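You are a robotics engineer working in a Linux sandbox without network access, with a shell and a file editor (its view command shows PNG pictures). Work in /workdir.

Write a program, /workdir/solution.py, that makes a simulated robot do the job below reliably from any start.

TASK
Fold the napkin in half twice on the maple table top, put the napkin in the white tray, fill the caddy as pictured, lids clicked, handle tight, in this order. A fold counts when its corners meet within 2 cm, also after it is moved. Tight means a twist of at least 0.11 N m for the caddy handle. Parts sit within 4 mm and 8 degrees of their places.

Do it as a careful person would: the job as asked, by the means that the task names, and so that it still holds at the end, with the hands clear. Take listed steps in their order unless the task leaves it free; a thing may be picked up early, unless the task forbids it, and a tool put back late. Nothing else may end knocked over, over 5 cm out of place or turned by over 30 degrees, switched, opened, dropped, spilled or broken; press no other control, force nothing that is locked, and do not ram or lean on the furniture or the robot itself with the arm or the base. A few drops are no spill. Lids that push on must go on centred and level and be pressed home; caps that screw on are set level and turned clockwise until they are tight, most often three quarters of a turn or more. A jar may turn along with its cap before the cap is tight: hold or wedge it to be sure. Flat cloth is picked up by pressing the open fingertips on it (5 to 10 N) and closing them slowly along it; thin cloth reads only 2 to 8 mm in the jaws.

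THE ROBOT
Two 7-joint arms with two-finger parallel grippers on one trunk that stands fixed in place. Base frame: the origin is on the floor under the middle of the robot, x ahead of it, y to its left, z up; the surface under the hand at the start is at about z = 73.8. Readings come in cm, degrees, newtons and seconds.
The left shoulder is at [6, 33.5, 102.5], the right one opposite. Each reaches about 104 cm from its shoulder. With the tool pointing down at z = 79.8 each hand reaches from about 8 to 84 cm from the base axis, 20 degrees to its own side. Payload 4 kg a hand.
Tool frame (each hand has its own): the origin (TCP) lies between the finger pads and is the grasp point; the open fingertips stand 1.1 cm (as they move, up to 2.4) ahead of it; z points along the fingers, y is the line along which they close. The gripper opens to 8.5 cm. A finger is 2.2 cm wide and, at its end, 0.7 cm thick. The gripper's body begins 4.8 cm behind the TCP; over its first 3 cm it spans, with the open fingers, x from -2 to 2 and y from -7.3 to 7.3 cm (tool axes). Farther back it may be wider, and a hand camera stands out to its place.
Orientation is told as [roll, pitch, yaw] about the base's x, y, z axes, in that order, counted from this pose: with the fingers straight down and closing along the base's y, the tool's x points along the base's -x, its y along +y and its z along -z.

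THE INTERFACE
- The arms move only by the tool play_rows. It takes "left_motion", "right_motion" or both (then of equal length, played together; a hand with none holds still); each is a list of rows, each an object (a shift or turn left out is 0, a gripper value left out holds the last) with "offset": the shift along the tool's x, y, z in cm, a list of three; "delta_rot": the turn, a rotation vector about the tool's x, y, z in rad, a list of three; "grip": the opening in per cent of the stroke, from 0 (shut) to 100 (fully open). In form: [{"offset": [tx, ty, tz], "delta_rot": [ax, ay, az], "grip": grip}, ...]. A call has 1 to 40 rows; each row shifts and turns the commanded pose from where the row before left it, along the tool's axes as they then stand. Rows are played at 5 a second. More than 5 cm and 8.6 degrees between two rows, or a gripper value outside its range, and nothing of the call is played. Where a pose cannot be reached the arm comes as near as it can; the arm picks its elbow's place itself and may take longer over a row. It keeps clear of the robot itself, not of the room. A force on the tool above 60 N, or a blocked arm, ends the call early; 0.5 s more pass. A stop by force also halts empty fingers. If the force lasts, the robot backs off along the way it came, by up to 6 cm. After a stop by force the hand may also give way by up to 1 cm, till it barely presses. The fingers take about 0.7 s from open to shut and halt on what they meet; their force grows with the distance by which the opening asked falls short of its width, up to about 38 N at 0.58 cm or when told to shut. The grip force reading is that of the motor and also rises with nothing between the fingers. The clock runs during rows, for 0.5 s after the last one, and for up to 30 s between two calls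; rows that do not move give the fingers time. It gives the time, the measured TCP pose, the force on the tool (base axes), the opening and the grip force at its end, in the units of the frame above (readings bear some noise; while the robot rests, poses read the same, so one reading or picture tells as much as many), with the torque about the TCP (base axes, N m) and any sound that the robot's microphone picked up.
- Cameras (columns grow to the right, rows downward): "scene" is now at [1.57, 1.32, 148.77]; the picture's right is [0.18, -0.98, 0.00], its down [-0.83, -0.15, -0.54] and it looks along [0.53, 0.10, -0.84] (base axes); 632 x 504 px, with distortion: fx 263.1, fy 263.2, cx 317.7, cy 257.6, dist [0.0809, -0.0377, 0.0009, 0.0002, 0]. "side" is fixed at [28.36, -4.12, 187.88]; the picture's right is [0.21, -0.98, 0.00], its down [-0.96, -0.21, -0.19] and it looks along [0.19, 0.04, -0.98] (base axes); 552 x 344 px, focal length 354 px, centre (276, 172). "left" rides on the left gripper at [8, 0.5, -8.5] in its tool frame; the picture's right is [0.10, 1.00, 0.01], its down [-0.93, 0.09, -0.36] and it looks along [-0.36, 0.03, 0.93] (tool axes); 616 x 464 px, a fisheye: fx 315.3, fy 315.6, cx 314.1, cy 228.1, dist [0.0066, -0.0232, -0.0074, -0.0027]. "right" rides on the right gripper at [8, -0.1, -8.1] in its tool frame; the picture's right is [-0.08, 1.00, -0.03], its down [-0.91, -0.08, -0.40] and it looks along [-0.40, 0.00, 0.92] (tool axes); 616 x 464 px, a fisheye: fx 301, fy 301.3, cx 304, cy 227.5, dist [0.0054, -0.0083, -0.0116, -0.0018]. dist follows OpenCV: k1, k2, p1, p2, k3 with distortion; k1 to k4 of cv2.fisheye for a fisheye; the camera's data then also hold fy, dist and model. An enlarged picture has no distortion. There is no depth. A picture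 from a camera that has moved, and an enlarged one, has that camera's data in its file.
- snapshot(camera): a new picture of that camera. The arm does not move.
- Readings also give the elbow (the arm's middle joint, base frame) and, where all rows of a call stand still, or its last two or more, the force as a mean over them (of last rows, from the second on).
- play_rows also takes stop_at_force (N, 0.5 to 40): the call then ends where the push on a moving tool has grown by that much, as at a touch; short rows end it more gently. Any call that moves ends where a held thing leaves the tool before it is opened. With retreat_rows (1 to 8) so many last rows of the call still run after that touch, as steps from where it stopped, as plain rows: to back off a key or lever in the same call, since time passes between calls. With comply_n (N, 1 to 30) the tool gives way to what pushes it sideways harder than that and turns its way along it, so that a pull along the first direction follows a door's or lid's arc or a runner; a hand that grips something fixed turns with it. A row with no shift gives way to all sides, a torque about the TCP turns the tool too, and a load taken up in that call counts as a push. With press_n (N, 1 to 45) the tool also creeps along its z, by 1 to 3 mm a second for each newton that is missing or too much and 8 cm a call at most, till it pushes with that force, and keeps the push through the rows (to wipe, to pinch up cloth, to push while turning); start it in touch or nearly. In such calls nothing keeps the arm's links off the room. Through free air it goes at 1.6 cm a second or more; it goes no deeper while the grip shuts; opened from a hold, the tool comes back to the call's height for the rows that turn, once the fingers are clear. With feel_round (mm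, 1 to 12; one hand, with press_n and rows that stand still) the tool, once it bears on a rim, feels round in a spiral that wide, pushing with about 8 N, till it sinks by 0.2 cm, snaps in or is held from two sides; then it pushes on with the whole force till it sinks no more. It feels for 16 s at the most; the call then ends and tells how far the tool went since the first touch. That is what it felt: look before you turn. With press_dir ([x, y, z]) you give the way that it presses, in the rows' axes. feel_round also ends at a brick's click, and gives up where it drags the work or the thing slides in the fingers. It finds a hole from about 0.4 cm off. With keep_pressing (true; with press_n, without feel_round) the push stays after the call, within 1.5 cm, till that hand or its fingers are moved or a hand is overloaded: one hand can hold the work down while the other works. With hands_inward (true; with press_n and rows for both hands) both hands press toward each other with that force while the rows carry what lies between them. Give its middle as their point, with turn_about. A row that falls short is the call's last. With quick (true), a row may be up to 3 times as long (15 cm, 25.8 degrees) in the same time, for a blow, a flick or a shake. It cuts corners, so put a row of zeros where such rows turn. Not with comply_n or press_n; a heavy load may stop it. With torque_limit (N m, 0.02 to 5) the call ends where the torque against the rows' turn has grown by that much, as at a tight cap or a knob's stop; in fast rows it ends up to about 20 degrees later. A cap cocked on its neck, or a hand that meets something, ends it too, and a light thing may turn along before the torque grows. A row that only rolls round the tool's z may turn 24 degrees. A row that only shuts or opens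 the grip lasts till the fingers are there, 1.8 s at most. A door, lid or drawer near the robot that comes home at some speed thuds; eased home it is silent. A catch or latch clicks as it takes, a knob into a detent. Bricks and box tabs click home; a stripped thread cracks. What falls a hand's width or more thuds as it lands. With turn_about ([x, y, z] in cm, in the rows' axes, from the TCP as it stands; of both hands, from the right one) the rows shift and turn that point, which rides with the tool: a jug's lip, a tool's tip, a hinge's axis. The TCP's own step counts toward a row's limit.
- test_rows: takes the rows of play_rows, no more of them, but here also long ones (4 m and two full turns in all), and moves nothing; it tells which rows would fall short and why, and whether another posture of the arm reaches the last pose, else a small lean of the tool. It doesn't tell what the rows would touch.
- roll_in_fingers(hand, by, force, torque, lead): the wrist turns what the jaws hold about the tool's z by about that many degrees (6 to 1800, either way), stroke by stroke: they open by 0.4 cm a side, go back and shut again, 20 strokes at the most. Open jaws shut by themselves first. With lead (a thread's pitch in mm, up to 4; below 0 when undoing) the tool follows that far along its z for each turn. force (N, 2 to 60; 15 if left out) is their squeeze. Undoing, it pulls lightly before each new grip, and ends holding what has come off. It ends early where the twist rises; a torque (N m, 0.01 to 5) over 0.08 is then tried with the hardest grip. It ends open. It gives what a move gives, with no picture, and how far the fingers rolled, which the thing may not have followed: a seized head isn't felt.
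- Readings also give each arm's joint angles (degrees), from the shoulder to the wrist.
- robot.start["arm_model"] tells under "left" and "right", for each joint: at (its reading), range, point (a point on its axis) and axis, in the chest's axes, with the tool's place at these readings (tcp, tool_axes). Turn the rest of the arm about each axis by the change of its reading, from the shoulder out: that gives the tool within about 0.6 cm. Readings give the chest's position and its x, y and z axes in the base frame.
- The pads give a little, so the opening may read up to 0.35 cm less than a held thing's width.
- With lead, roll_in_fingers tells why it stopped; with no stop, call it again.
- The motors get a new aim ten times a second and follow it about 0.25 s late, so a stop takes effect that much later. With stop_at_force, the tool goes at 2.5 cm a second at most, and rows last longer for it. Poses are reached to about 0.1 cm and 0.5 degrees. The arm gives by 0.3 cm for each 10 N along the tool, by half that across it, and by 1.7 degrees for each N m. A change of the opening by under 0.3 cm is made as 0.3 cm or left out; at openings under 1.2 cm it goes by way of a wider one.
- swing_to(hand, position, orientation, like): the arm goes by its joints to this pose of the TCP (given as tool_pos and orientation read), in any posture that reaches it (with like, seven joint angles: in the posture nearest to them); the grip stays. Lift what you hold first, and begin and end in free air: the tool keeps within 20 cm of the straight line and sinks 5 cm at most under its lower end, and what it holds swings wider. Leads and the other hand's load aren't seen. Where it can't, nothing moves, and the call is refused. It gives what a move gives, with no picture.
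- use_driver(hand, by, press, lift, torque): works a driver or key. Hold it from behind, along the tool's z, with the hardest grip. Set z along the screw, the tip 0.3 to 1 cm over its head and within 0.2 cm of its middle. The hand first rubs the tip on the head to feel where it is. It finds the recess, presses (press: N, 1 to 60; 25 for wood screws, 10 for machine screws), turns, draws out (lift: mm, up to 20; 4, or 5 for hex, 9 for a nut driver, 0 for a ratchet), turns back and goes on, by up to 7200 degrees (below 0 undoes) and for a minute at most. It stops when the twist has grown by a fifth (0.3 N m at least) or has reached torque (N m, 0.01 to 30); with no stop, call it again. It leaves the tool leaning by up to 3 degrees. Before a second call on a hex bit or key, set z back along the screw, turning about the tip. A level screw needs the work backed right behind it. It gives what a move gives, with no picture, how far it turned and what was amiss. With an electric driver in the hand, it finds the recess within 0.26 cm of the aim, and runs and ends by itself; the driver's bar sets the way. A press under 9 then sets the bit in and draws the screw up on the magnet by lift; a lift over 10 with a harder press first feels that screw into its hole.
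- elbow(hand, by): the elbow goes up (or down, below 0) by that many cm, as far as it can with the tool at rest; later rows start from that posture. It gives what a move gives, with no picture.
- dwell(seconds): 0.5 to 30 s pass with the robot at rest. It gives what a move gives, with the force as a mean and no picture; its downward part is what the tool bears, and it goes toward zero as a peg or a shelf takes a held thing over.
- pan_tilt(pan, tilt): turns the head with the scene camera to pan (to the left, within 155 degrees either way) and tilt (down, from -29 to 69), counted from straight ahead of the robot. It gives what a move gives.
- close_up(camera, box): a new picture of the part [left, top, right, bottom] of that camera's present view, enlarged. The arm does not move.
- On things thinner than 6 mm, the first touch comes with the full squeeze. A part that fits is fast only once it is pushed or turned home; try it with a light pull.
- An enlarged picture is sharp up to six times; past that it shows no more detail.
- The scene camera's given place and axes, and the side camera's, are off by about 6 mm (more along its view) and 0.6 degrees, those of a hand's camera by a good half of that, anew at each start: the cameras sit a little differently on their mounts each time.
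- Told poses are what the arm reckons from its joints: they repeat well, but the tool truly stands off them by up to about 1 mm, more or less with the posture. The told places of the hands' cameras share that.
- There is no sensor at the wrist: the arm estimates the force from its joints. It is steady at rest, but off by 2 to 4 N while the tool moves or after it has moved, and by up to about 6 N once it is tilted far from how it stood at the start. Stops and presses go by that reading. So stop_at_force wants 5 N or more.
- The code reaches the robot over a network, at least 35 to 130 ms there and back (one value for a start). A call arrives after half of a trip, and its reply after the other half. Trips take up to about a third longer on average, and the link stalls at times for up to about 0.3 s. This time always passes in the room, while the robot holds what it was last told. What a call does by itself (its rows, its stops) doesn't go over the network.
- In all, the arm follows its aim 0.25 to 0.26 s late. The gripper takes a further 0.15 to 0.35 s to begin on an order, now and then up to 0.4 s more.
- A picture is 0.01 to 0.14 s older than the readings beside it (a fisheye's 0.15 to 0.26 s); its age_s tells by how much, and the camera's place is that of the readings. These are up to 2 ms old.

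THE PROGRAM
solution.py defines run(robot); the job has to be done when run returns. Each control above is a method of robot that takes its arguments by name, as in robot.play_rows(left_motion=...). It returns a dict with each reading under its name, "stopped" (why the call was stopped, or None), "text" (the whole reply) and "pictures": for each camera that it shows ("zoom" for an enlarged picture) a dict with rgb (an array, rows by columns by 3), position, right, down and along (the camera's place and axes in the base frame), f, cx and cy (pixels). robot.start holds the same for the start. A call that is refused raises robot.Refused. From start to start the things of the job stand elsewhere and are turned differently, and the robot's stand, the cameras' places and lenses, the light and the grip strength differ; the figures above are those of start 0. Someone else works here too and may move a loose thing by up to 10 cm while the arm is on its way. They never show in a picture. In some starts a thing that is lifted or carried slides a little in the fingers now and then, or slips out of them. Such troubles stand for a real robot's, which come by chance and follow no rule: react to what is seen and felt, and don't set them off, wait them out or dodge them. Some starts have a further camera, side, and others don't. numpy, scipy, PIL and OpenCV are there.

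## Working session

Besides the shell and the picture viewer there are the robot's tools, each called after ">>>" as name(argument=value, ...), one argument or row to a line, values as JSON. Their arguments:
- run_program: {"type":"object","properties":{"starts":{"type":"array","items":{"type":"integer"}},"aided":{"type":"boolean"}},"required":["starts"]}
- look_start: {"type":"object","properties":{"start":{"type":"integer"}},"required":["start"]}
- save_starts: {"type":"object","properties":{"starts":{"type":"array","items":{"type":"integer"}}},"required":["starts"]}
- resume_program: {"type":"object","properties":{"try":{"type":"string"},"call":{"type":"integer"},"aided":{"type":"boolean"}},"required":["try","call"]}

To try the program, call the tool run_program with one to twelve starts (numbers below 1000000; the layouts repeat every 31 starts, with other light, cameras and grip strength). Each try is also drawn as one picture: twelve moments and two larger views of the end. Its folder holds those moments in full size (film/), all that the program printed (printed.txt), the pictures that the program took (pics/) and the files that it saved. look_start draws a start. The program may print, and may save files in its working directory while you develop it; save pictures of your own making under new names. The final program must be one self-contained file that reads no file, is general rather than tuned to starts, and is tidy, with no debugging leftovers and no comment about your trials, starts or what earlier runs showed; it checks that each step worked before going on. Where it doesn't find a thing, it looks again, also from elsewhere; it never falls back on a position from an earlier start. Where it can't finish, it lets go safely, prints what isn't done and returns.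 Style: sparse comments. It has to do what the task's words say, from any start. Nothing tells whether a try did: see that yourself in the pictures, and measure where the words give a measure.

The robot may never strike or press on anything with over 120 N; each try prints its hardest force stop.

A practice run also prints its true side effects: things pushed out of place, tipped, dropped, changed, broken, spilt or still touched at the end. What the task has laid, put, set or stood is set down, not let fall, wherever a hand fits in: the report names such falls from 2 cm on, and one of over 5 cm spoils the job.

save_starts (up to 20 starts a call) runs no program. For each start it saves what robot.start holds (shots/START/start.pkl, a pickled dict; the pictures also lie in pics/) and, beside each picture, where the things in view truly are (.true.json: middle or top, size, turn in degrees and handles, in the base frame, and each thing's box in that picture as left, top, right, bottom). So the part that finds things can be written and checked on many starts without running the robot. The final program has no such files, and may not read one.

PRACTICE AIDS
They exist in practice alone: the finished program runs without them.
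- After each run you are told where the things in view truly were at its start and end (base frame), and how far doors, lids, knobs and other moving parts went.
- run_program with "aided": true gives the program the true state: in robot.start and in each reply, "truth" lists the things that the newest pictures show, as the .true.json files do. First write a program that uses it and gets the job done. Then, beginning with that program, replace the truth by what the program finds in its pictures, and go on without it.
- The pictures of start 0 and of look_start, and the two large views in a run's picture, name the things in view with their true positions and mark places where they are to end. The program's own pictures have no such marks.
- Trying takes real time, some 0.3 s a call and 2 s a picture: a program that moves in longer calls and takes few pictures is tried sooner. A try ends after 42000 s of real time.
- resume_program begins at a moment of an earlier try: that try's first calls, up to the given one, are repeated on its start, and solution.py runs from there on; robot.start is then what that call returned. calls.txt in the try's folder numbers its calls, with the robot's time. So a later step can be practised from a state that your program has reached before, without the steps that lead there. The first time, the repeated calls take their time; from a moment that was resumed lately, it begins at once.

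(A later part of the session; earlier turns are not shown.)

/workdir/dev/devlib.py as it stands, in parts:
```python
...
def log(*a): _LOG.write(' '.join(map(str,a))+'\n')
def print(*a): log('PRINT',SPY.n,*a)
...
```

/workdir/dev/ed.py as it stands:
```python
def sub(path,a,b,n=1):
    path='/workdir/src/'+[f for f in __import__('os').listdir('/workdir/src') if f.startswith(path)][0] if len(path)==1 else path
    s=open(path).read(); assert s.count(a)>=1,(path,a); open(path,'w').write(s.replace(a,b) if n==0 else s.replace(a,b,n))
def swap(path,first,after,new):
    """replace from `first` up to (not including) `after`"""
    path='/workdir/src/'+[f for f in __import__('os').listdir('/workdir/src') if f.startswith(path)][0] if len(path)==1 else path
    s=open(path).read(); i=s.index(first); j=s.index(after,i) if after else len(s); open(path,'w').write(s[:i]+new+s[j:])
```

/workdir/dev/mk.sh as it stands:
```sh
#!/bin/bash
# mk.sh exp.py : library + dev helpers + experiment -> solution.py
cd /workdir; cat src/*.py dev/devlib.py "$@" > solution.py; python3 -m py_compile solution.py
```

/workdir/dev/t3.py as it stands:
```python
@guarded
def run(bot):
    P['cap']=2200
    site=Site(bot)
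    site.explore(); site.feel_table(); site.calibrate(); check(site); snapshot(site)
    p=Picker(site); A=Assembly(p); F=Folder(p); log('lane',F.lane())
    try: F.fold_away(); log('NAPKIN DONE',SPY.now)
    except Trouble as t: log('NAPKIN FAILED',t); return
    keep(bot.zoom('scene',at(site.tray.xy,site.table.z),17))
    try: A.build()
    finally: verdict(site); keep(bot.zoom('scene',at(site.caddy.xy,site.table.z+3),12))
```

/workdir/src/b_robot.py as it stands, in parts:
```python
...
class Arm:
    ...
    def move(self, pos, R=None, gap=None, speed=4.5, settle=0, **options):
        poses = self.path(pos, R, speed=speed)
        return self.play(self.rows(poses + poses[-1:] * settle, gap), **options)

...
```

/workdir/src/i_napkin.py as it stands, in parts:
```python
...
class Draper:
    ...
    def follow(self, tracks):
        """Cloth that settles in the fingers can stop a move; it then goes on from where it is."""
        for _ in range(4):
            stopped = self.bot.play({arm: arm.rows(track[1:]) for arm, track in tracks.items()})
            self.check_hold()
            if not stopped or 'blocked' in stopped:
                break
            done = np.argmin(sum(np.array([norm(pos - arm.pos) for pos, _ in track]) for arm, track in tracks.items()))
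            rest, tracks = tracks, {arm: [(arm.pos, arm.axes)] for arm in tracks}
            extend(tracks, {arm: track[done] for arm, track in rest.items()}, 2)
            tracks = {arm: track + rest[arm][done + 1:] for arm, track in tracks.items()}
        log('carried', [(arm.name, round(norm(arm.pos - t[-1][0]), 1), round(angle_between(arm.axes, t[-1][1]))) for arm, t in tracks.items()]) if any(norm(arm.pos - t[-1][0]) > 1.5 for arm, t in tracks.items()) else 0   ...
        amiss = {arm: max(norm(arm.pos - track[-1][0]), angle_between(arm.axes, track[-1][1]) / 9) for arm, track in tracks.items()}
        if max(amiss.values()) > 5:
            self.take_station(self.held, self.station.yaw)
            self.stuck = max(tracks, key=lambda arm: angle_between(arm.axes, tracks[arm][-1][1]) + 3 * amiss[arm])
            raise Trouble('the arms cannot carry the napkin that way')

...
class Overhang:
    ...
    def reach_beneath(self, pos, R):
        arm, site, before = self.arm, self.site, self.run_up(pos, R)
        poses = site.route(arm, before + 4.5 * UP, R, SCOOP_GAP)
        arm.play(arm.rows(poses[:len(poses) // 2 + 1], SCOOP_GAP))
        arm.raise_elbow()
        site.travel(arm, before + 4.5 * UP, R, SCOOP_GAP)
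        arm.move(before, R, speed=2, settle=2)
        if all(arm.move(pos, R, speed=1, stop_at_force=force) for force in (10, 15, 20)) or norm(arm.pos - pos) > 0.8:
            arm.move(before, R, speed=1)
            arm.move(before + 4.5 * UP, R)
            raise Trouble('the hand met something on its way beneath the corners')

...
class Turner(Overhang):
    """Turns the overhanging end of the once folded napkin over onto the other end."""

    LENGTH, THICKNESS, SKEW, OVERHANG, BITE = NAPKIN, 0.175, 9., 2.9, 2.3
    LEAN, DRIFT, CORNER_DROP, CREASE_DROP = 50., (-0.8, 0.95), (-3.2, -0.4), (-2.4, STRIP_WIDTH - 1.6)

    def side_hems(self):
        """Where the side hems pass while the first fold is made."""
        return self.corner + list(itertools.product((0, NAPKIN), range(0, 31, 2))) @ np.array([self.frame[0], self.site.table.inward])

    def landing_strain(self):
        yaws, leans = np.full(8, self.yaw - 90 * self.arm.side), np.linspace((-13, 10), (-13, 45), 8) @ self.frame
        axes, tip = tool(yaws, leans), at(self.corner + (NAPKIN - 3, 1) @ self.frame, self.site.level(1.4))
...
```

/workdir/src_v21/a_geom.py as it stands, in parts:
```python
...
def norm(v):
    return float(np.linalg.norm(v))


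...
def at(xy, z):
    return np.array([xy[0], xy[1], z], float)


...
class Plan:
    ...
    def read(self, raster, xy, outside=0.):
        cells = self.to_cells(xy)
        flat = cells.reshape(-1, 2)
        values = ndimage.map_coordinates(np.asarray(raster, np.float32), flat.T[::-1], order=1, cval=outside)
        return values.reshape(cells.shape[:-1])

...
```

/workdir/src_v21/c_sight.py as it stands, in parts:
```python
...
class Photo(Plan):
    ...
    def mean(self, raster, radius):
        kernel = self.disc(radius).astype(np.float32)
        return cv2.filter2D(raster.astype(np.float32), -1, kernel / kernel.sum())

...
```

```bash
cd /workdir && cat > /tmp/e.py <<'E'
exec(open('dev/ed.py').read())
sub('i',"if not stopped or 'blocked' in stopped:","if 'left the tool' not in (stopped or ''):")
sub('i',"""        arm.move(before, R, speed=2, settle=2)
        if all(arm.move(pos, R, speed=1, stop_at_force=force) for force in (10, 15, 20)) or norm(arm.pos - pos) > 0.8:
            arm.move(before, R, speed=1)
""","""        stopped = any(all(arm.move(goal, R, speed=1, settle=2, stop_at_force=force) for force in (10, 15, 20))
                      for goal in (before, pos))
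        if stopped or norm(arm.pos - pos) > 0.8:
            arm.move(at(before, arm.pos[2]), R, speed=1)
""")
E
python3 /tmp/e.py; cat > dev/h10.py <<'E'
import glob,re,numpy as np,ast
rows=[]
for f in sorted(glob.glob('runs/15[1-6]_*/log.txt')+glob.glob('runs/14[89]_*/log.txt')):
    L=[l.rstrip() for l in open(f) if not l.startswith('  #')]
    for i,l in enumerate(L):
        if not l.startswith('arc'): continue
        pk=[x for x in L[:i] if x.startswith('packet')]; nx=[x for x in L[i:] if x.startswith('NAP ')]; pv=[x for x in L[:i] if x.startswith('NAP ')]
        if not pk or not nx or 'spread' not in nx[0] or 'spread' not in pv[-1]: continue
        hem=np.array(ast.literal_eval(pk[-1][7:pk[-1].index(']]')+2])); v=[float(x) for x in pk[-1][pk[-1].index(']]')+2:].replace('[',' ').replace(']',' ').split()]
        C=lambda s:np.array([[float(a) for a in t.split(',')] for t in re.findall(r'-?[\d.]+,-?[\d.]+,-?[\d.]+',s)])
        a,b=C(pv[-1]),C(nx[0]); mv=np.linalg.norm(a-b,axis=1)>15
        if mv.sum()!=2: continue
        d=(b-a)[mv].mean(0)[:2]; d/=np.linalg.norm(d); n=np.array([abs(d[1]),-d[0]*np.sign(d[1])])
        sp=np.linalg.norm(b[:,None]-b,axis=2).max()
        if sp>3.2: continue
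        e=(b[mv].mean(0)-b[~mv].mean(0))[:2]
        rows.append((v[1],e@n,e@d,abs(np.diff(b[~mv][:,:2]@n)[0]),abs(np.diff(b[mv][:,:2]@n)[0]),abs(np.diff(b[~mv][:,:2]@d)[0]),abs(np.diff(b[mv][:,:2]@d)[0]),sp,f[5:17]))
rows.sort()
for r in rows: print('depth %.2f in %+.1f along %+.1f | lowgap %.1f upgap %.1f | al %.1f %.1f | spread %.1f %s'%r)
A=np.array([r[:8] for r in rows]); print(np.polyfit(A[:,0]-16.3,A[:,1],1),A.mean(0),A.std(0))
E
python3 dev/h10.py
```

```text
depth 16.25 in -1.0 along +0.2 | lowgap 0.2 upgap 0.1 | al 0.3 0.3 | spread 1.2 148_start135
depth 16.27 in -0.4 along +0.5 | lowgap 0.1 upgap 0.4 | al 0.2 0.0 | spread 1.7 156_start221
depth 16.30 in -1.5 along -1.2 | lowgap 0.1 upgap 0.5 | al 0.3 1.1 | spread 2.6 151_start168
depth 16.31 in -1.5 along -0.7 | lowgap 0.3 upgap 1.9 | al 0.0 0.2 | spread 2.7 156_start239
depth 16.31 in -0.3 along -0.1 | lowgap 0.1 upgap 0.4 | al 0.4 0.9 | spread 1.3 148_start128
depth 16.31 in +0.4 along -0.3 | lowgap 1.1 upgap 0.4 | al 0.1 1.9 | spread 1.9 156_start247
depth 16.32 in -0.7 along +0.4 | lowgap 0.0 upgap 0.4 | al 0.2 0.7 | spread 1.4 154_start211
depth 16.33 in -0.7 along +0.2 | lowgap 0.2 upgap 0.7 | al 0.1 0.9 | spread 1.2 148_start126
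depth 16.35 in -0.3 along +0.3 | lowgap 0.1 upgap 0.0 | al 0.2 1.3 | spread 1.3 156_start243
depth 16.36 in -0.1 along +0.2 | lowgap 0.1 upgap 0.3 | al 0.1 0.6 | spread 0.8 154_start205
depth 16.36 in +0.5 along +0.0 | lowgap 0.1 upgap 0.7 | al 0.6 1.4 | spread 1.7 151_start163
depth 16.37 in -0.0 along -0.6 | lowgap 1.2 upgap 0.3 | al 0.1 0.9 | spread 1.3 148_start129
depth 16.37 in -0.0 along -1.0 | lowgap 0.2 upgap 0.6 | al 0.1 0.4 | spread 2.0 154_start210
depth 16.38 in -0.5 along -0.4 | lowgap 0.4 upgap 0.3 | al 0.1 0.7 | spread 1.2 156_start239
depth 16.38 in -0.4 along +0.7 | lowgap 0.0 upgap 0.8 | al 0.2 0.5 | spread 1.3 154_start206
depth 16.38 in -0.1 along -0.1 | lowgap 0.3 upgap 0.1 | al 0.1 0.1 | spread 0.4 154_start207
depth 16.38 in +0.1 along +0.0 | lowgap 0.4 upgap 0.7 | al 0.1 0.1 | spread 0.8 154_start214
depth 16.39 in -0.8 along -1.6 | lowgap 0.2 upgap 0.5 | al 0.0 2.1 | spread 3.0 156_start247
depth 16.39 in -0.3 along +0.1 | lowgap 0.2 upgap 0.2 | al 0.1 0.6 | spread 1.0 154_start213
depth 16.40 in -0.9 along +0.9 | lowgap 0.1 upgap 0.1 | al 0.2 0.9 | spread 1.7 151_start170
depth 16.40 in -0.4 along +1.3 | lowgap 0.0 upgap 1.5 | al 0.2 1.2 | spread 2.3 151_start171
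depth 16.42 in -0.4 along +1.2 | lowgap 0.2 upgap 0.0 | al 0.4 0.2 | spread 1.5 151_start172
depth 16.42 in -0.2 along -1.0 | lowgap 0.5 upgap 0.3 | al 0.1 0.0 | spread 1.2 154_start209
depth 16.42 in +0.1 along -0.1 | lowgap 0.0 upgap 0.5 | al 0.2 0.3 | spread 0.6 156_start236
depth 16.43 in -0.5 along -0.1 | lowgap 0.1 upgap 0.1 | al 0.2 0.5 | spread 0.9 154_start207
depth 16.43 in -0.0 along +0.4 | lowgap 0.1 upgap 0.4 | al 0.2 0.0 | spread 0.5 156_start221
depth 16.45 in -0.1 along -0.4 | lowgap 0.1 upgap 0.1 | al 0.4 0.4 | spread 1.0 156_start245
depth 16.45 in +0.1 along +0.3 | lowgap 0.4 upgap 0.6 | al 0.3 0.2 | spread 0.9 156_start230
depth 16.46 in -0.0 along -0.7 | lowgap 1.3 upgap 0.1 | al 1.1 0.3 | spread 1.7 154_start209
depth 16.46 in +0.1 along +1.2 | lowgap 0.5 upgap 0.6 | al 0.2 0.7 | spread 1.8 156_start229
depth 16.47 in -1.2 along +0.6 | lowgap 0.0 upgap 1.0 | al 0.8 1.8 | spread 2.6 151_start170
depth 16.47 in -0.3 along +0.1 | lowgap 0.2 upgap 0.4 | al 0.1 0.2 | spread 0.9 156_start245
depth 16.47 in -0.2 along -0.1 | lowgap 0.0 upgap 0.1 | al 0.4 0.8 | spread 0.8 154_start212
depth 16.47 in -0.1 along -0.5 | lowgap 0.5 upgap 0.4 | al 0.1 0.7 | spread 1.1 148_start138
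depth 16.48 in -0.5 along -0.2 | lowgap 1.2 upgap 0.0 | al 0.2 0.1 | spread 1.8 156_start225
depth 16.48 in -0.5 along +0.1 | lowgap 0.2 upgap 0.3 | al 0.4 0.3 | spread 0.8 151_start155
depth 16.49 in -0.3 along +1.2 | lowgap 0.6 upgap 0.2 | al 0.5 1.5 | spread 2.3 154_start206
depth 16.50 in -0.3 along -0.8 | lowgap 0.4 upgap 0.3 | al 0.1 0.7 | spread 1.4 148_start136
depth 16.50 in +0.2 along -0.0 | lowgap 0.0 upgap 0.2 | al 0.0 0.5 | spread 0.7 154_start204
depth 16.51 in -0.6 along -0.3 | lowgap 0.3 upgap 0.1 | al 0.3 0.6 | spread 1.0 154_start214
depth 16.51 in -0.1 along +0.8 | lowgap 0.7 upgap 1.2 | al 0.1 1.4 | spread 1.9 151_start170
depth 16.53 in -0.1 along -0.1 | lowgap 0.4 upgap 0.4 | al 0.2 0.6 | spread 0.7 156_start245
depth 16.54 in -1.2 along -0.9 | lowgap 0.7 upgap 0.6 | al 0.7 0.3 | spread 2.3 151_start185
depth 16.54 in -0.9 along +0.3 | lowgap 0.5 upgap 0.3 | al 0.2 1.4 | spread 1.6 148_start138
depth 16.55 in +0.2 along +0.1 | lowgap 0.1 upgap 0.1 | al 0.3 0.7 | spread 1.5 154_start189
depth 16.58 in -0.1 along +0.0 | lowgap 0.1 upgap 0.5 | al 0.1 0.9 | spread 1.0 156_start218
depth 16.59 in +0.0 along -0.4 | lowgap 0.3 upgap 0.2 | al 0.1 0.1 | spread 0.6 156_start234
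depth 16.60 in -1.1 along -0.5 | lowgap 1.1 upgap 0.3 | al 0.1 0.7 | spread 2.1 156_start219
depth 16.60 in +0.0 along -0.5 | lowgap 0.8 upgap 0.5 | al 0.5 0.8 | spread 1.5 148_start125
depth 16.60 in +0.2 along -0.3 | lowgap 0.7 upgap 0.2 | al 0.5 0.7 | spread 1.4 151_start164
depth 16.61 in -0.3 along -0.5 | lowgap 0.3 upgap 0.4 | al 0.3 0.9 | spread 1.1 148_start131
depth 16.64 in +0.1 along -0.4 | lowgap 0.2 upgap 0.2 | al 0.2 1.0 | spread 1.1 148_start134
depth 16.69 in -0.4 along -0.9 | lowgap 1.7 upgap 0.2 | al 0.5 0.6 | spread 1.9 151_start161
[ 0.87910798 -0.46670885] [16.44660377 -0.33782831 -0.06908296  0.37772068  0.40390715  0.25145754
  0.69349972  1.42168405] [0.10018744 0.4523788  0.6179624  0.38315722 0.35896624 0.20586666
 0.48727585 0.6034049 ]
```

```bash
cd /workdir && cat > /tmp/e.py <<'E'
exec(open('dev/ed.py').read())
sub('i',"(-3.2, -0.4)","(-3.2, -0.25)")
E
python3 /tmp/e.py; cp -r src src_v22; echo '[]' > dev/queue.json; dev/mk.sh dev/t3.py
```

```text
(no output)
```

>>> run_program(
  starts=[239,247,201,216],
  aided=true,
)

```text
start 239: the program ran to its end; ended at 2422 s after 1131 calls; force stops 0; side effects: none; picture: runs/157_start239/film.png
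truly, at the start (base frame, cm): napkin middle [53.5, 55.5, 75.4], its own corners [[40.2, 59.1, 74.7], [48.0, 52.6, 73.2], [63.6, 58.4, 73.2], [53.5, 52.3, 78.7]], 19% lying open; maple table top top [30.8, 85.3, 73.2], turned -43.0 degrees; tray top [33.9, 77.5, 73.6], turned -31.0 degrees; sprinkle caddy middle [75.0, 35.0, 75.0], turned 18.0 degrees; pink sprinkle shaker middle [61.9, 29.0, 76.2], turned 169.0 degrees; blue sprinkle shaker middle [63.4, 13.0, 76.2], turned 124.0 degrees; yellow sprinkle shaker middle [66.4, 19.2, 76.2], turned -73.0 degrees; purple sprinkle shaker middle [79.8, 21.7, 76.2], turned 9.0 degrees; pink shaker lid middle [58.0, 21.4, 73.9], turned -133.0 degrees; blue shaker lid middle [89.2, 31.9, 73.9], turned 30.0 degrees; yellow shaker lid middle [53.6, 40.4, 73.9], turned 14.0 degrees; purple shaker lid middle [44.7, 37.8, 73.9], turned -176.0 degrees; caddy handle middle [74.0, 13.7, 74.6], turned -34.0 degrees; white tray middle [33.9, 77.5, 74.2], turned -31.0 degrees; caddy leaflet middle [80.7, 64.5, 86.4], turned -50.0 degrees
truly, at the end (base frame, cm): napkin middle [34.5, 78.1, 73.9], its own corners [[31.1, 88.7, 73.6], [30.9, 88.0, 73.7], [31.1, 88.5, 73.8], [29.9, 87.4, 74.4]], 27% lying open; maple table top top [30.8, 85.3, 73.2], turned -43.0 degrees; tray top [34.3, 77.8, 73.6], turned -29.0 degrees; sprinkle caddy middle [75.1, 35.1, 75.0], turned 18.0 degrees; pink sprinkle shaker middle [73.0, 30.8, 77.0], turned -134.0 degrees; blue sprinkle shaker middle [79.4, 32.8, 77.0], turned -92.0 degrees; yellow sprinkle shaker middle [71.0, 37.2, 77.0], turned -73.0 degrees; purple sprinkle shaker middle [77.4, 39.4, 77.0], turned 79.0 degrees; pink shaker lid middle [73.0, 30.8, 80.0], turned -56.0 degrees;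 blue shaker lid middle [79.4, 32.8, 80.0], turned -2.0 degrees; yellow shaker lid middle [71.0, 37.2, 80.0], turned 40.0 degrees; purple shaker lid middle [77.4, 39.4, 80.0], turned -134.0 degrees; caddy handle middle [75.1, 35.1, 80.2], turned -79.0 degrees; white pack middle [2.9, 75.9, 74.2], turned -94.0 degrees; pink pack middle [0.6, 83.8, 74.2], turned -41.0 degrees; brown pack middle [9.2, 92.9, 74.2], turned -45.0 degrees

start 247: the program ran to its end; ended at 1847 s after 956 calls; force stops 0; side effects: wb pack white was pushed out of place; picture: runs/157_start247/film.png
truly, at the start (base frame, cm): napkin middle [50.8, 47.1, 75.2], its own corners [[40.6, 48.2, 73.1], [46.3, 45.5, 73.1], [64.8, 47.0, 73.1], [46.3, 44.9, 73.2]], 24% lying open; maple table top top [32.9, 80.8, 73.1], turned -47.0 degrees; tray top [34.7, 68.3, 73.5], turned -26.0 degrees; sprinkle caddy middle [72.6, 34.2, 74.9], turned -56.0 degrees; pink sprinkle shaker middle [59.9, 29.0, 76.1], turned 37.0 degrees; blue sprinkle shaker middle [61.3, 22.6, 76.1], turned -154.0 degrees; yellow sprinkle shaker middle [54.8, 12.1, 76.1], turned 54.0 degrees; purple sprinkle shaker middle [40.5, 35.0, 76.1], turned 31.0 degrees; pink shaker lid middle [66.0, 5.3, 73.8], turned -77.0 degrees; blue shaker lid middle [42.0, 27.7, 73.8], turned 92.0 degrees; yellow shaker lid middle [55.9, 20.0, 73.8], turned -132.0 degrees; purple shaker lid middle [63.5, 13.8, 73.8], turned 139.0 degrees; caddy handle middle [80.2, 24.0, 74.5], turned -154.0 degrees; white tray middle [34.7, 68.3, 74.1], turned -26.0 degrees; caddy leaflet middle [86.2, 52.7, 86.3], turned -43.0 degrees; blue pack middle [21.3, 82.2, 74.1], turned 0.0 degrees
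truly, at the end (base frame, cm): napkin middle [35.5, 68.8, 73.8], its own corners [[31.8, 79.0, 73.5], [31.3, 78.5, 73.6], [31.7, 78.2, 74.2], [30.8, 78.5, 73.5]], 27% lying open; maple table top top [32.9, 80.8, 73.1], turned -47.0 degrees; tray top [35.1, 68.8, 73.5], turned -24.0 degrees; sprinkle caddy middle [72.9, 34.5, 74.9], turned -63.0 degrees; pink sprinkle shaker middle [68.3, 36.1, 76.9], turned -34.0 degrees; blue sprinkle shaker middle [71.4, 29.9, 76.9], turned -71.0 degrees; yellow sprinkle shaker middle [74.5, 39.0, 76.9], turned -160.0 degrees; purple sprinkle shaker middle [77.5, 32.9, 76.9], turned 13.0 degrees; pink shaker lid middle [68.3, 36.1, 79.9], turned -71.0 degrees; blue shaker lid middle [71.4, 29.9, 79.9], turned 165.0 degrees; yellow shaker lid middle [74.5, 39.0, 79.9], turned -29.0 degrees; purple shaker lid middle [77.5, 32.9, 79.9], turned -55.0 degrees; caddy handle middle [72.9, 34.5, 80.1], turned -24.0 degrees; white pack middle [10.8, 76.1, 74.1], turned -42.0 degrees; pink pack middle [2.7, 81.0, 74.1], turned -45.0 degrees; blue pack middle [21.3, 82.2, 74.1], turned 0.0 degrees
truly, parts that move: pink pretzel box right front ear turns from 90 (shut) to 0 (open) degrees: -0 at the start, -0 to -0 on the way, -0 at the end; pink pretzel box inner wall turns from 90 (shut) to 0 (open) degrees: -0 at the start, -0 to -0 on the way, -0 at the end

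start 201: the program ran to its end; ended at 2275 s after 1053 calls; force stops 0; side effects: none; picture: runs/157_start201/film.png
truly, at the start (base frame, cm): napkin middle [43.6, 5.6, 75.7], its own corners [[36.5, 16.9, 74.9], [39.3, 8.4, 73.8], [47.6, 2.2, 75.9], [38.9, 10.5, 74.6]], 22% lying open; maple table top top [54.2, 45.1, 73.8], turned -87.0 degrees; tray top [49.3, 37.5, 74.1], turned -102.0 degrees; sprinkle caddy middle [49.6, -14.9, 75.5], turned -90.0 degrees; pink sprinkle shaker middle [55.4, -28.7, 76.7], turned -101.0 degrees; blue sprinkle shaker middle [33.2, -35.3, 76.7], turned -103.0 degrees; yellow sprinkle shaker middle [37.4, -19.1, 76.7], turned 73.0 degrees; purple sprinkle shaker middle [32.0, -28.1, 76.7], turned 86.0 degrees; pink shaker lid middle [27.6, -25.1, 74.5], turned -87.0 degrees; blue shaker lid middle [26.3, -3.1, 74.5], turned 156.0 degrees; yellow shaker lid middle [36.6, -12.3, 74.5], turned -13.0 degrees; purple shaker lid middle [50.9, -32.6, 74.5], turned 28.0 degrees; caddy handle middle [44.4, -31.2, 75.1], turned 85.0 degrees; caddy leaflet middle [75.0, -14.3, 87.0], turned -86.0 degrees
truly, at the end (base frame, cm): napkin middle [39.6, 7.4, 74.0], its own corners [[46.8, -6.9, 73.9], [46.2, 24.9, 74.2], [23.1, 21.2, 74.9], [27.5, -10.6, 74.6]], 81% lying open; maple table top top [54.2, 45.1, 73.8], turned -87.0 degrees; tray top [49.3, 37.5, 74.1], turned -102.0 degrees; sprinkle caddy middle [49.6, -14.9, 75.5], turned -90.0 degrees; pink sprinkle shaker middle [55.4, -28.7, 76.7], turned -101.0 degrees; blue sprinkle shaker middle [33.2, -35.3, 76.7], turned -103.0 degrees; yellow sprinkle shaker middle [60.1, -24.2, 76.7], turned 66.0 degrees; purple sprinkle shaker middle [60.8,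 -18.2, 76.7], turned 99.0 degrees; pink shaker lid middle [61.4, -32.1, 74.5], turned -154.0 degrees; blue shaker lid middle [50.1, -25.7, 74.5], turned 108.0 degrees; yellow shaker lid middle [38.4, -31.4, 74.5], turned -40.0 degrees; purple shaker lid middle [50.9, -32.6, 74.5], turned 28.0 degrees; caddy handle middle [44.4, -31.2, 75.1], turned 85.0 degrees; white pack middle [33.9, 51.3, 74.8], turned -138.0 degrees; pink pack middle [31.5, 65.0, 74.8], turned -85.0 degrees; brown pack middle [43.9, 65.6, 74.8], turned -89.0 degrees

start 216: the program ran to its end; ended at 1024 s after 561 calls; force stops 0; side effects: none; picture: runs/157_start216/film.png
truly, at the start (base frame, cm): napkin middle [50.8, 47.1, 76.5], its own corners [[40.6, 48.2, 74.4], [46.3, 45.5, 74.4], [64.8, 47.0, 74.4], [46.3, 44.9, 74.5]], 24% lying open; maple table top top [32.9, 80.8, 74.3], turned -47.0 degrees; tray top [34.7, 68.3, 74.7], turned -26.0 degrees; sprinkle caddy middle [72.6, 34.2, 76.1], turned -56.0 degrees; pink sprinkle shaker middle [59.9, 29.0, 77.3], turned 37.0 degrees; blue sprinkle shaker middle [61.3, 22.6, 77.3], turned -154.0 degrees; yellow sprinkle shaker middle [54.8, 12.1, 77.3], turned 54.0 degrees; purple sprinkle shaker middle [40.5, 35.0, 77.3], turned 31.0 degrees; pink shaker lid middle [66.0, 5.3, 75.1], turned -77.0 degrees; blue shaker lid middle [42.0, 27.7, 75.1], turned 92.0 degrees; yellow shaker lid middle [55.9, 20.0, 75.1], turned -132.0 degrees; purple shaker lid middle [63.5, 13.8, 75.1], turned 139.0 degrees; caddy handle middle [80.2, 24.0, 75.7], turned -154.0 degrees; white tray middle [34.7, 68.3, 75.3], turned -26.0 degrees
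truly, at the end (base frame, cm): napkin middle [35.3, 68.7, 75.1], its own corners [[31.2, 79.0, 74.9], [31.3, 78.3, 74.9], [31.2, 78.4, 74.8], [30.7, 78.5, 75.1]], 27% lying open; maple table top top [32.9, 80.8, 74.3], turned -47.0 degrees; tray top [35.2, 68.8, 74.7], turned -24.0 degrees; sprinkle caddy middle [72.3, 35.0, 76.1], turned -56.0 degrees; pink sprinkle shaker middle [67.7, 35.9, 78.1], turned 40.0 degrees; blue sprinkle shaker middle [71.5, 30.3, 78.1], turned -111.0 degrees; yellow sprinkle shaker middle [73.3, 39.7, 78.1], turned -140.0 degrees; purple sprinkle shaker middle [77.2, 34.0, 78.1], turned 34.0 degrees; pink shaker lid middle [67.7, 35.9, 81.2], turned -57.0 degrees; blue shaker lid middle [71.5, 30.3, 81.2], turned 175.0 degrees; yellow shaker lid middle [73.3, 39.7, 81.2], turned -29.0 degrees; purple shaker lid middle [77.2, 34.0, 81.2], turned 149.0 degrees; caddy handle middle [72.3, 35.0, 81.4], turned -8.0 degrees; white pack middle [5.8, 74.0, 75.4], turned -62.0 degrees; blue pack middle [21.3, 82.2, 75.4], turned 0.0 degrees; pink pack middle [2.7, 81.0, 75.4], turned -45.0 degrees
```

```bash
cd /workdir; grep -v '^  #' runs/157_start201/log.txt | grep -v "^  \(half\|down\|opened\|beneath\)\|^NAP [0-9]* call [0-9]* [0-9.]*$" | cut -c1-150 | head -150
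```

```text
calib [-0.01 -0.61  0.42 -0.18 -0.03 -0.01 -0.09  0.44 -0.6   0.18  0.06  0.13] rms 0.1669459398594484 [12, 10, 5, 10, 8]
CHECK z 0.01 9 [0.18 0.09 0.13 0.16 0.08 0.15 0.16 0.15 0.18]
place Turner right 20 254
place Tower left 68 694
lane 47.891961705999165
strays {'yellow shaker': 0, 'purple shaker': 7, 'blue lid': 0, 'pink lid': 18, 'yellow lid': 1}
strays {'purple shaker': 7, 'blue lid': 0, 'pink lid': 18, 'yellow lid': 0}
strays {'purple shaker': 7, 'blue lid': 0, 'pink lid': 18}
strays {'purple shaker': 7, 'pink lid': 18}
strays {'pink lid': 10}
take -21 (5.6, 14, False) 
pinched 1 [('left', [16.6, 43.8], 0.11)]
take -140 (4.7, 14, True) proper
pinched 2 [('right', [6.2, 43.1], 0.43)]
stretched 22.4 -> 28.2 pull 1.7 1
pinched 15 [('left', [6.0, 60.4], 0.19), ('right', [6.9, 30.0], 0.51)]
stretched 30.2 -> 31.6 pull 0.7 5
lengths [26.44 26.37] span 31.6 side [ 15.7  -16.15]
place Turner right 20 194
slide left 4
NAP 6 call 155 0.49 -1.9,21.0,-4.3 -2.6,22.1,-3.7 1.7,52.5,0.1 -0.2,51.4,0.2 near [1.4 1.4 2.2 2.2] spread 32.1
packet [[-0.1, 52.8], [-3.1, 20.4]] [ 32.51  16.23 519.88   0.88]
slide left 3
NAP 7 call 163 0.5 -2.4,21.3,-4.2 -3.1,22.5,-3.5 3.8,52.3,0.1 1.8,51.3,0.2 near [1.6 1.6 2.3 2.3] spread 31.9
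packet [[2.0, 52.7], [-3.7, 20.7]] [ 32.47  16.32 526.18   0.86]
slide right 3
NAP 8 call 171 0.5 -2.5,21.2,-3.4 -3.0,22.3,-2.7 3.8,52.3,0.1 1.8,51.2,0.2 near [1.4 1.4 2.3 2.3] spread 32.0
packet [[2.0, 52.6], [-3.7, 20.8]] [ 32.39  16.44 531.63   0.85]
slide right 4
NAP 9 call 179 0.51 -2.8,21.0,-2.3 -3.0,22.2,-1.6 3.8,52.3,0.1 1.8,51.2,0.2 near [1.4 1.4 2.3 2.3] spread 32.1
packet [[2.0, 52.7], [-3.5, 20.8]] [ 32.35  16.58 536.78   0.85]
slide right 3
NAP 10 call 187 0.51 -2.9,21.2,-1.4 -2.9,22.3,-0.9 3.7,52.4,0.1 1.8,51.2,0.2 near [1.2 1.2 2.3 2.3] spread 31.9
packet [[2.0, 52.7], [-3.3, 21.0]] [ 32.13  16.59 537.07   0.84]
PRINT 193 the hand met something on its way beneath the corners; looking again
NAP 11 call 197 0.51 -2.9,21.2,-1.4 -2.9,22.3,-0.9 3.7,52.4,0.1 1.8,51.2,0.2 near [1.2 1.2 2.3 2.3] spread 31.9
packet [[2.0, 52.7], [-3.3, 21.0]] [ 32.15  16.59 537.26   0.84]
place Turner right 20 251
PRINT 203 the hand met something on its way beneath the corners; looking again
NAP 12 call 207 0.51 -2.9,21.2,-1.4 -2.9,22.3,-0.9 3.7,52.4,0.1 1.8,51.2,0.2 near [1.2 1.2 2.3 2.3] spread 31.9
packet [[2.0, 52.7], [-3.3, 21.0]] [ 32.13  16.58 537.14   0.84]
place Turner right 20 308
PRINT 213 the hand met something on its way beneath the corners; looking again
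NAP 13 call 217 0.51 -2.9,21.2,-1.4 -2.9,22.3,-0.9 3.7,52.4,0.1 1.8,51.2,0.2 near [1.2 1.2 2.3 2.3] spread 31.9
packet [[2.0, 52.7], [-3.3, 21.0]] [ 32.13  16.59 537.07   0.84]
place Turner right 20 365
PRINT 223 the hand met something on its way beneath the corners; looking again
NAP 14 call 227 0.51 -2.9,21.2,-1.4 -2.9,22.3,-0.9 3.7,52.4,0.1 1.8,51.2,0.2 near [1.2 1.2 2.3 2.3] spread 31.9
packet [[2.0, 52.7], [-3.3, 21.0]] [ 32.13  16.59 537.05   0.84]
place Turner right 20 422
PRINT 233 the hand met something on its way beneath the corners; looking again
NAP 15 call 237 0.51 -2.9,21.2,-1.4 -2.9,22.3,-0.9 3.7,52.4,0.1 1.8,51.2,0.2 near [1.2 1.2 2.3 2.3] spread 31.9
packet [[2.0, 52.7], [-3.3, 21.0]] [ 32.13  16.59 537.19   0.84]
take -143 (4.5, 7, False) 
pinched 7 [('right', [4.0, 25.8], 0.43)]
NAP 16 call 246 0.24 34.4,37.5,2.8 33.7,39.2,3.7 21.9,45.6,-0.0 19.1,50.8,-0.0 near [2.1 2.1 5.9 5.9] spread 20.5
take 30 (5.6, 14, False) 
pinched 6 [('left', [12.9, 45.7], 0.16)]
stretched 16.3 -> 24.3 pull 1.9 1
take -85 (4.7, 14, True) proper
pinched 1 [('right', [9.4, 49.1], 0.32)]
stretched 16.1 -> 21.1 pull 1.7 1
pinched 35 [('left', [5.0, 66.1], 0.19), ('right', [6.2, 36.1], 0.43)]
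stretched 30.1 -> 31.6 pull 1.6 5
lengths [26.6  26.38] span 31.6 side [ 15.41 -16.3 ]
place Turner left 70 446
slide right 4
NAP 23 call 334 0.48 -2.1,67.4,-4.4 0.5,37.5,0.2 0.4,37.7,0.1 -0.5,67.3,-4.2 near [1.6 0.2 0.2 1.6] spread 30.4
packet [[-2.7, 69.2], [0.4, 37.3]] [ 32.1   16.15 495.43   0.9 ]
slide right 3
NAP 24 call 342 0.48 -2.1,67.3,-4.6 2.1,37.8,0.2 1.9,37.9,0.1 -0.4,67.3,-4.3 near [1.7 0.2 0.2 1.7] spread 30.2
packet [[-3.3, 69.0], [2.0, 37.4]] [ 32.06  16.2  496.44   0.9 ]
PRINT 349 the hand met something on its way beneath the corners; looking again
NAP 25 call 353 0.48 -2.1,67.3,-4.6 2.1,37.8,0.2 1.9,37.9,0.1 -0.4,67.3,-4.3 near [1.7 0.2 0.2 1.7] spread 30.2
packet [[-3.2, 69.0], [2.0, 37.4]] [ 32.02  16.25 496.08   0.9 ]
place Turner left 76 467
slide right 4
NAP 26 call 361 0.49 -2.4,74.2,-3.9 3.4,44.1,0.2 3.2,44.2,0.1 -0.8,74.0,-3.9 near [1.6 0.2 0.2 1.6] spread 30.9
packet [[-3.2, 75.5], [3.4, 43.7]] [ 32.42  16.13 507.69   0.91]
PRINT 368 the hand met something on its way beneath the corners; looking again
NAP 27 call 372 0.49 -2.4,74.2,-3.9 3.4,44.1,0.2 3.2,44.2,0.1 -0.8,74.0,-3.9 near [1.6 0.2 0.2 1.6] spread 30.9
packet [[-3.2, 75.5], [3.4, 43.7]] [ 32.42  16.13 507.73   0.91]
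place Turner right 26 478
slide right 4
NAP 28 call 380 0.5 0.4,58.1,0.1 -2.6,26.8,-1.1 -2.2,27.1,-1.8 0.0,58.1,-0.0 near [0.4 0.8 0.8 0.4] spread 31.5
packet [[-0.1, 58.7], [-2.7, 26.4]] [ 32.43  16.1  523.4    0.89]
slide left 3
NAP 29 call 388 0.5 2.2,57.8,0.1 -2.6,27.0,-1.6 -2.3,27.3,-2.3 1.8,57.8,-0.0 near [0.4 0.8 0.8 0.4] spread 31.2
packet [[1.8, 58.5], [-3.1, 26.6]] [ 32.27  16.21 522.02   0.91]
PRINT 395 the hand met something on its way beneath the corners; looking again
NAP 30 call 399 0.5 2.2,57.8,0.1 -2.6,27.0,-1.6 -2.3,27.3,-2.3 1.8,57.8,-0.0 near [0.4 0.8 0.8 0.4] spread 31.2
packet [[1.8, 58.5], [-3.1, 26.6]] [ 32.27  16.21 522.11   0.91]
place Turner right 20 479
slide left 3
NAP 31 call 407 0.51 3.1,51.3,0.1 -2.9,20.8,-1.3 -2.5,21.1,-2.0 2.7,51.3,-0.0 near [0.4 0.8 0.8 0.4] spread 31.0
packet [[2.6, 51.9], [-3.1, 20.4]] [ 32.09  16.27 522.74   0.9 ]
PRINT 414 the hand met something on its way beneath the corners; looking again
NAP 32 call 418 0.51 3.1,51.3,0.1 -2.9,20.8,-1.3 -2.5,21.1,-2.0 2.7,51.3,-0.0 near [0.4 0.8 0.8 0.4] spread 31.0
packet [[2.6, 51.9], [-3.1, 20.4]] [ 32.09  16.27 522.56   0.9 ]
take -143 (4.5, 7, False) 
pinched 7 [('right', [3.9, 25.0], 0.41)]
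take -80 (4.7, 14, True) proper
pinched 4 [('left', [14.0, 48.8], 0.24)]
stretched 14.8 -> 23.3 pull 1.7 1
NAP 34 call 441 0.3 14.4,58.0,0.4 21.1,32.5,0.4 19.2,35.2,0.3 12.9,57.5,-0.0 near [1.7 3.3 3.3 1.7] spread 26.4
take -89 (4.7, 14, True) proper
pinched 1 [('left', [16.5, 57.9], 0.19)]
stretched 20.2 -> 24.2 pull 1.9 1
take -95 (4.7, 14, True) proper
pinched 1 [('right', [12.4, 42.8], 0.32)]
stretched 17.3 -> 30.3 pull 2.4 1
pinched 27 [('left', [6.8, 62.4], 0.41), ('right', [5.3, 34.1], 0.41)]
stretched 28.0 -> 29.8 pull 2.8 1
pinched 11 [('left', [32.3, 36.0], 0.16), ('right', [5.2, 36.2], 0.49)]
carried [('left', 1.5, 1), ('right', 0.9, 0)]
stretched 26.7 -> 27.6 pull 1.5 1
take -62 (4.7, 14, True) proper
pinched 33 [('left', [29.0, 34.0], 0.41)]
take -2 (5.6, 14, False) 
pinched 0 [('right', [6.2, 43.7], 0.24)]
stretched 24.1 -> 33.7 pull 1.4 1
take -139 (4.7, 14, True) proper
pinched 1 [('right', [4.9, 46.6], 0.19)]
stretched 23.9 -> 31.2 pull 2.6 1
pinched 24 [('left', [5.3, 63.9], 0.19), ('right', [4.2, 33.3], 0.49)]
stretched 30.8 -> 31.6 pull 0.9 2
lengths [26.45 25.96] span 31.6 side [ 15.4  -17.07]
place Turner left 64 493
slide right 4
NAP 50 call 650 0.5 -2.1,62.8,-2.7 1.9,32.0,0.2 1.5,31.8,-0.0 -1.5,62.5,-3.3 near [0.9 0.5 0.5 0.9] spread 31.3
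packet [[-3.0, 63.6], [1.5, 31.6]] [ 32.28  16.28 520.74   0.9 ]
PRINT 658 the left hand does not reach its place; looking again
NAP 51 call 662 0.5 -2.1,62.8,-2.7 1.9,32.0,0.2 1.5,31.8,-0.0 -1.5,62.5,-3.3 near [0.9 0.5 0.5 0.9] spread 31.3
packet [[-3.0, 63.6], [1.5, 31.6]] [ 32.28  16.28 520.78   0.9 ]
place Turner left 70 507
slide right 3
NAP 52 call 670 0.49 -2.2,67.9,-2.9 3.1,38.1,0.2 2.7,38.0,-0.0 -1.5,67.4,-3.4 near [0.9 0.5 0.5 0.9] spread 30.4
packet [[-2.6, 69.0], [2.7, 37.7]] [ 31.74  16.42 512.05   0.82]
PRINT 677 the hand met something on its way beneath the corners; looking again
NAP 53 call 681 0.49 -2.2,67.9,-2.9 3.1,38.1,0.2 2.7,38.0,-0.0 -1.5,67.4,-3.4 near [0.9 0.5 0.5 0.9] spread 30.4
packet [[-2.8, 69.0], [2.8, 37.7]] [ 31.76  16.4  511.72   0.82]
place Turner left 76 534
slide right 3
NAP 54 call 689 0.48 -2.3,73.7,-4.0 2.7,44.8,0.2 2.3,44.6,-0.0 -0.9,73.2,-4.4 near [1.5 0.5 0.5 1.5] spread 29.7
packet [[-2.8, 75.3], [2.4, 44.4]] [ 31.32  16.26 497.66   0.69]
PRINT 695 the hand met something on its way beneath the corners; looking again
NAP 55 call 699 0.48 -2.3,73.7,-4.0 2.7,44.8,0.2 2.3,44.6,-0.0 -0.9,73.2,-4.4 near [1.5 0.5 0.5 1.5] spread 29.7
packet [[-2.9, 75.2], [2.4, 44.4]] [ 31.31  16.26 497.92   0.7 ]
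place Turner right 26 542
slide right 4
```

View /workdir/runs/157_start247/film.png

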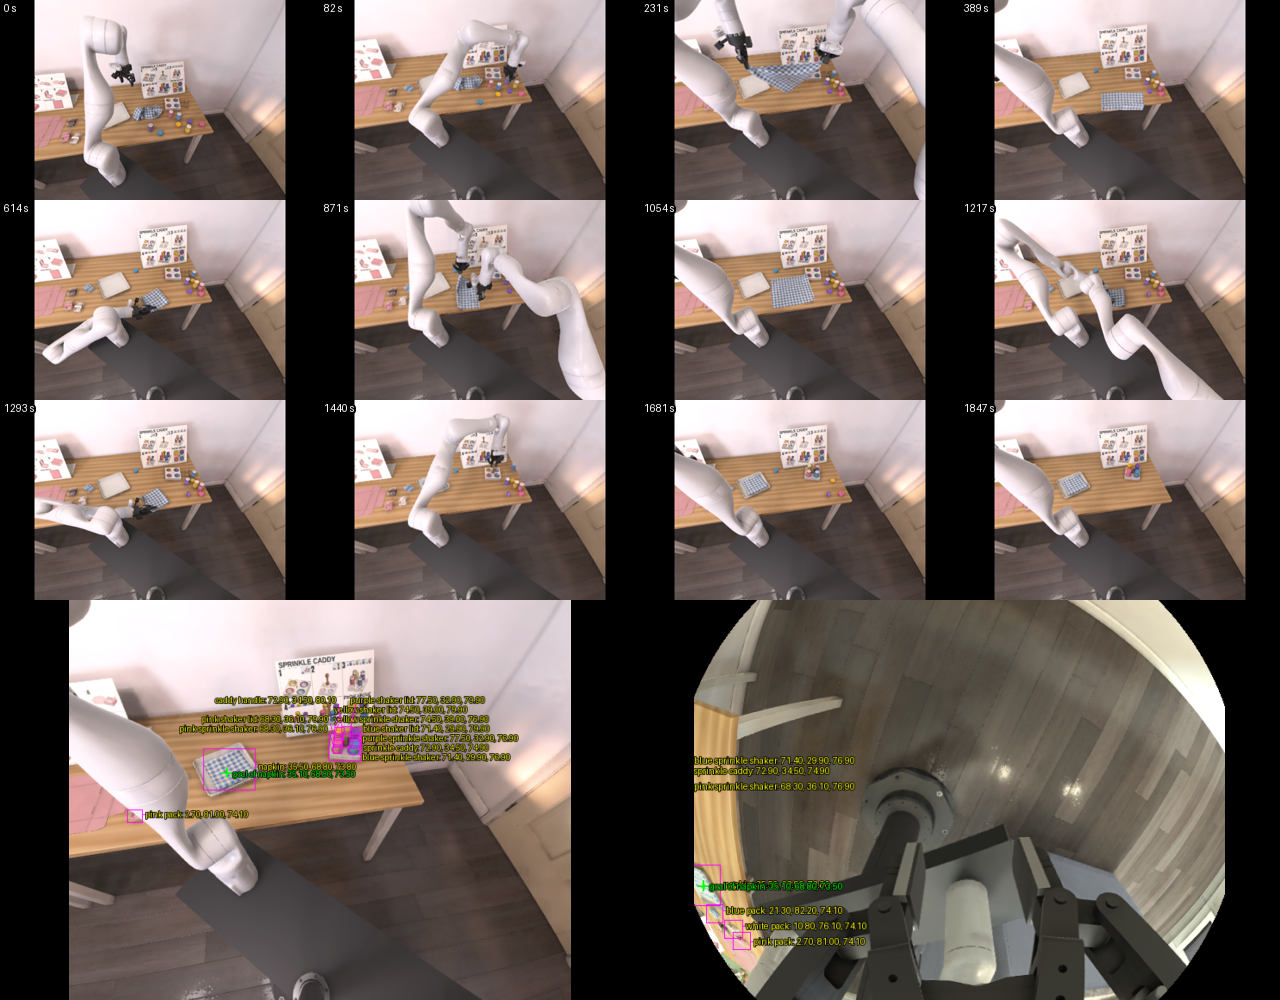

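```bash
cd /workdir && for d in runs/157_* runs/156_*; do echo "$d $(grep -o ' r[0-9.]* t' $d/log.txt | tr -d 'rt' | awk '{s+=$1;n++} END {printf "%d calls %.0f min", n, s/60}') $(stat -c %y $d/solution.py | cut -c12-16) $(stat -c %y $d/state_0.pkl | cut -c12-16) $(stat -c %y $d/log.txt | cut -c12-16)"; done; nproc; uptime; ps aux --sort=-%cpu | head -4 | cut -c1-150; grep -v '^  #' runs/157_start247/log.txt | grep "PRINT\|DONE\|place\|track\|carried\|seen spread\|spread [0-9]\.\|END" | cut -c1-170
```

```text
runs/157_start201 1053 calls 109 min 19:04 19:05 20:56
runs/157_start216 561 calls 30 min 19:04 19:05 19:36
runs/157_start239 1131 calls 111 min 19:04 19:05 20:59
runs/157_start247 955 calls 63 min 19:04 19:05 20:10
runs/156_start218 1691 calls 102 min 16:32 16:35 18:18
runs/156_start219 572 calls 33 min 16:32 16:34 17:08
runs/156_start221 735 calls 54 min 16:32 16:33 17:29
runs/156_start225 521 calls 30 min 16:32 16:35 17:05
runs/156_start229 581 calls 39 min 16:32 16:34 17:14
runs/156_start230 528 calls 32 min 16:32 16:35 17:07
runs/156_start234 654 calls 45 min 16:32 16:34 17:21
runs/156_start236 617 calls 39 min 16:32 16:34 17:14
runs/156_start239 1533 calls 114 min 16:32 16:34 18:32
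runs/156_start243 656 calls 43 min 16:32 16:34 17:17
runs/156_start245 993 calls 81 min 16:32 16:34 17:57
runs/156_start247 1110 calls 96 min 16:32 16:34 18:13
2
 21:09:38 up 1 day, 21:02,  0 users,  load average: 0.00, 0.04, 0.06
USER       PID %CPU %MEM    VSZ   RSS TTY      STAT START   TIME COMMAND
agent     3079  5.1  0.0   6128  3368 ?        S    21:09   0:00 bash /dev/fd/3
root         1  0.3  0.4  69308 17364 ?        S<Ll Jan04   9:01 /process_api --firecracker-init --addr 0.0.0.0:2024 --max-ws-buffer-size 32768 --bloc
place Turner right 21 105
place Tower left 53 394
place Turner right 21 41
NAP 14 call 229 0.26 2.3,51.7,0.4 2.4,51.3,-0.0 2.9,51.3,0.1 2.6,52.1,0.2 near [0.5 0.5 0.5 0.5] spread 0.9
seen spread 0.9
NAP 15 call 232 0.26 2.3,51.7,0.4 2.4,51.3,-0.0 2.9,51.3,0.1 2.6,52.1,0.2 near [0.5 0.5 0.5 0.5] spread 0.9
place Tower left 53 358
NAP 16 call 240 0.26 -3.2,51.8,-0.1 -2.8,51.5,-0.8 -2.4,51.7,-0.5 -3.2,52.3,-0.3 near [0.5 0.5 0.5 0.5] spread 1.0
place Tower left 53 358
PRINT 247 the hand met something on its way beneath the corners; looking again
NAP 17 call 251 0.26 -3.2,51.8,-0.1 -2.8,51.5,-0.8 -2.4,51.7,-0.5 -3.2,52.3,-0.3 near [0.5 0.5 0.5 0.5] spread 1.0
place Tower left 53 428
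PRINT 257 the hand met something on its way beneath the corners; looking again
NAP 18 call 261 0.26 -3.2,51.8,-0.1 -2.8,51.5,-0.8 -2.4,51.7,-0.5 -3.2,52.3,-0.3 near [0.5 0.5 0.5 0.5] spread 1.0
place Tower left 53 497
PRINT 267 the hand met something on its way beneath the corners; looking again
NAP 19 call 271 0.26 -3.2,51.8,-0.1 -2.8,51.5,-0.8 -2.4,51.7,-0.5 -3.2,52.3,-0.3 near [0.5 0.5 0.5 0.5] spread 1.0
place Tower left 57 513
NAP 20 call 279 0.27 -3.3,55.8,-0.2 -2.8,55.6,-0.9 -2.6,55.7,-0.5 -3.3,56.4,-0.4 near [0.6 0.5 0.5 0.6] spread 1.1
place Tower left 57 513
PRINT 285 the hand met something on its way beneath the corners; looking again
NAP 21 call 289 0.27 -3.3,55.8,-0.2 -2.8,55.6,-0.9 -2.6,55.7,-0.5 -3.3,56.4,-0.4 near [0.6 0.5 0.5 0.6] spread 1.1
place Tower left 47 520
NAP 22 call 297 0.26 -3.2,46.4,-0.2 -2.8,46.1,-0.8 -2.4,46.4,-0.5 -3.1,46.9,-0.3 near [0.5 0.5 0.5 0.5] spread 1.0
place Tower left 47 520
track 101 0 [[-2.0, 45.0], [15.0, 59.0], [29.0, 82.0]] [-101.  -94.]
carried [('left', 5.3, 25)]
PRINT 316 the arms cannot carry the napkin that way; looking again
NAP 23 call 326 0.27 5.4,59.8,0.3 5.4,59.7,-0.0 5.5,59.5,0.1 5.8,60.3,0.1 near [0.3 0.2 0.2 0.6] spread 0.9
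place Tower left 47 520
NAP 24 call 334 0.27 10.4,53.3,0.3 10.2,53.1,-0.0 10.2,52.9,0.1 10.9,53.5,0.1 near [0.4 0.2 0.2 0.6] spread 0.9
carried [('left', 0.1, 0), ('right', 1.7, 1)]
PRINT 382 the napkin slipped out of the fingers; looking again
carried [('left', 0.7, 0), ('right', 1.6, 0)]
place Turner right 21 41
NAP 45 call 589 0.26 2.8,51.5,0.1 2.2,50.7,0.9 3.8,51.2,1.0 1.8,50.7,-0.0 near [1.2 1.  1.4 1. ] spread 2.3
seen spread 1.8
NAP 46 call 592 0.26 2.8,51.5,0.1 2.2,50.7,0.9 3.8,51.2,1.0 1.8,50.7,-0.0 near [1.2 1.  1.4 1. ] spread 2.3
place Tower left 47 520
NAP 47 call 600 0.26 -2.4,46.8,-0.2 -2.7,45.9,0.5 -1.6,47.1,0.9 -2.4,45.7,-1.4 near [1.1 1.1 1.4 1.6] spread 2.8
place Tower left 47 520
PRINT 611 the fingers did not catch all of the overhanging corners; looking again
NAP 48 call 615 0.26 -2.5,46.9,-0.2 -2.5,46.2,-0.1 -1.5,47.2,0.4 -2.4,45.8,-1.3 near [0.7 0.7 1.2 1.3] spread 2.4
place Tower left 47 520
track 101 0 [[-2.0, 44.0], [15.0, 59.0], [29.0, 82.0]] [-102.  -95.]
NAP 49 call 651 0.27 32.3,83.2,0.4 31.6,83.1,0.5 31.7,82.7,1.1 31.2,83.5,0.4 near [0.7 0.5 0.8 0.5] spread 1.2
NAPKIN DONE 1329.5
PRINT 794 the yellow shaker slid in the fingers; trying again
END caddy 0.4 -7 H 0.00/7.0 S 0.14/3.8 0.12/3.8 0.03/3.8 0.12/3.8 L 0.14/6.8 0.12/6.8 0.03/6.8 0.12/6.8
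```

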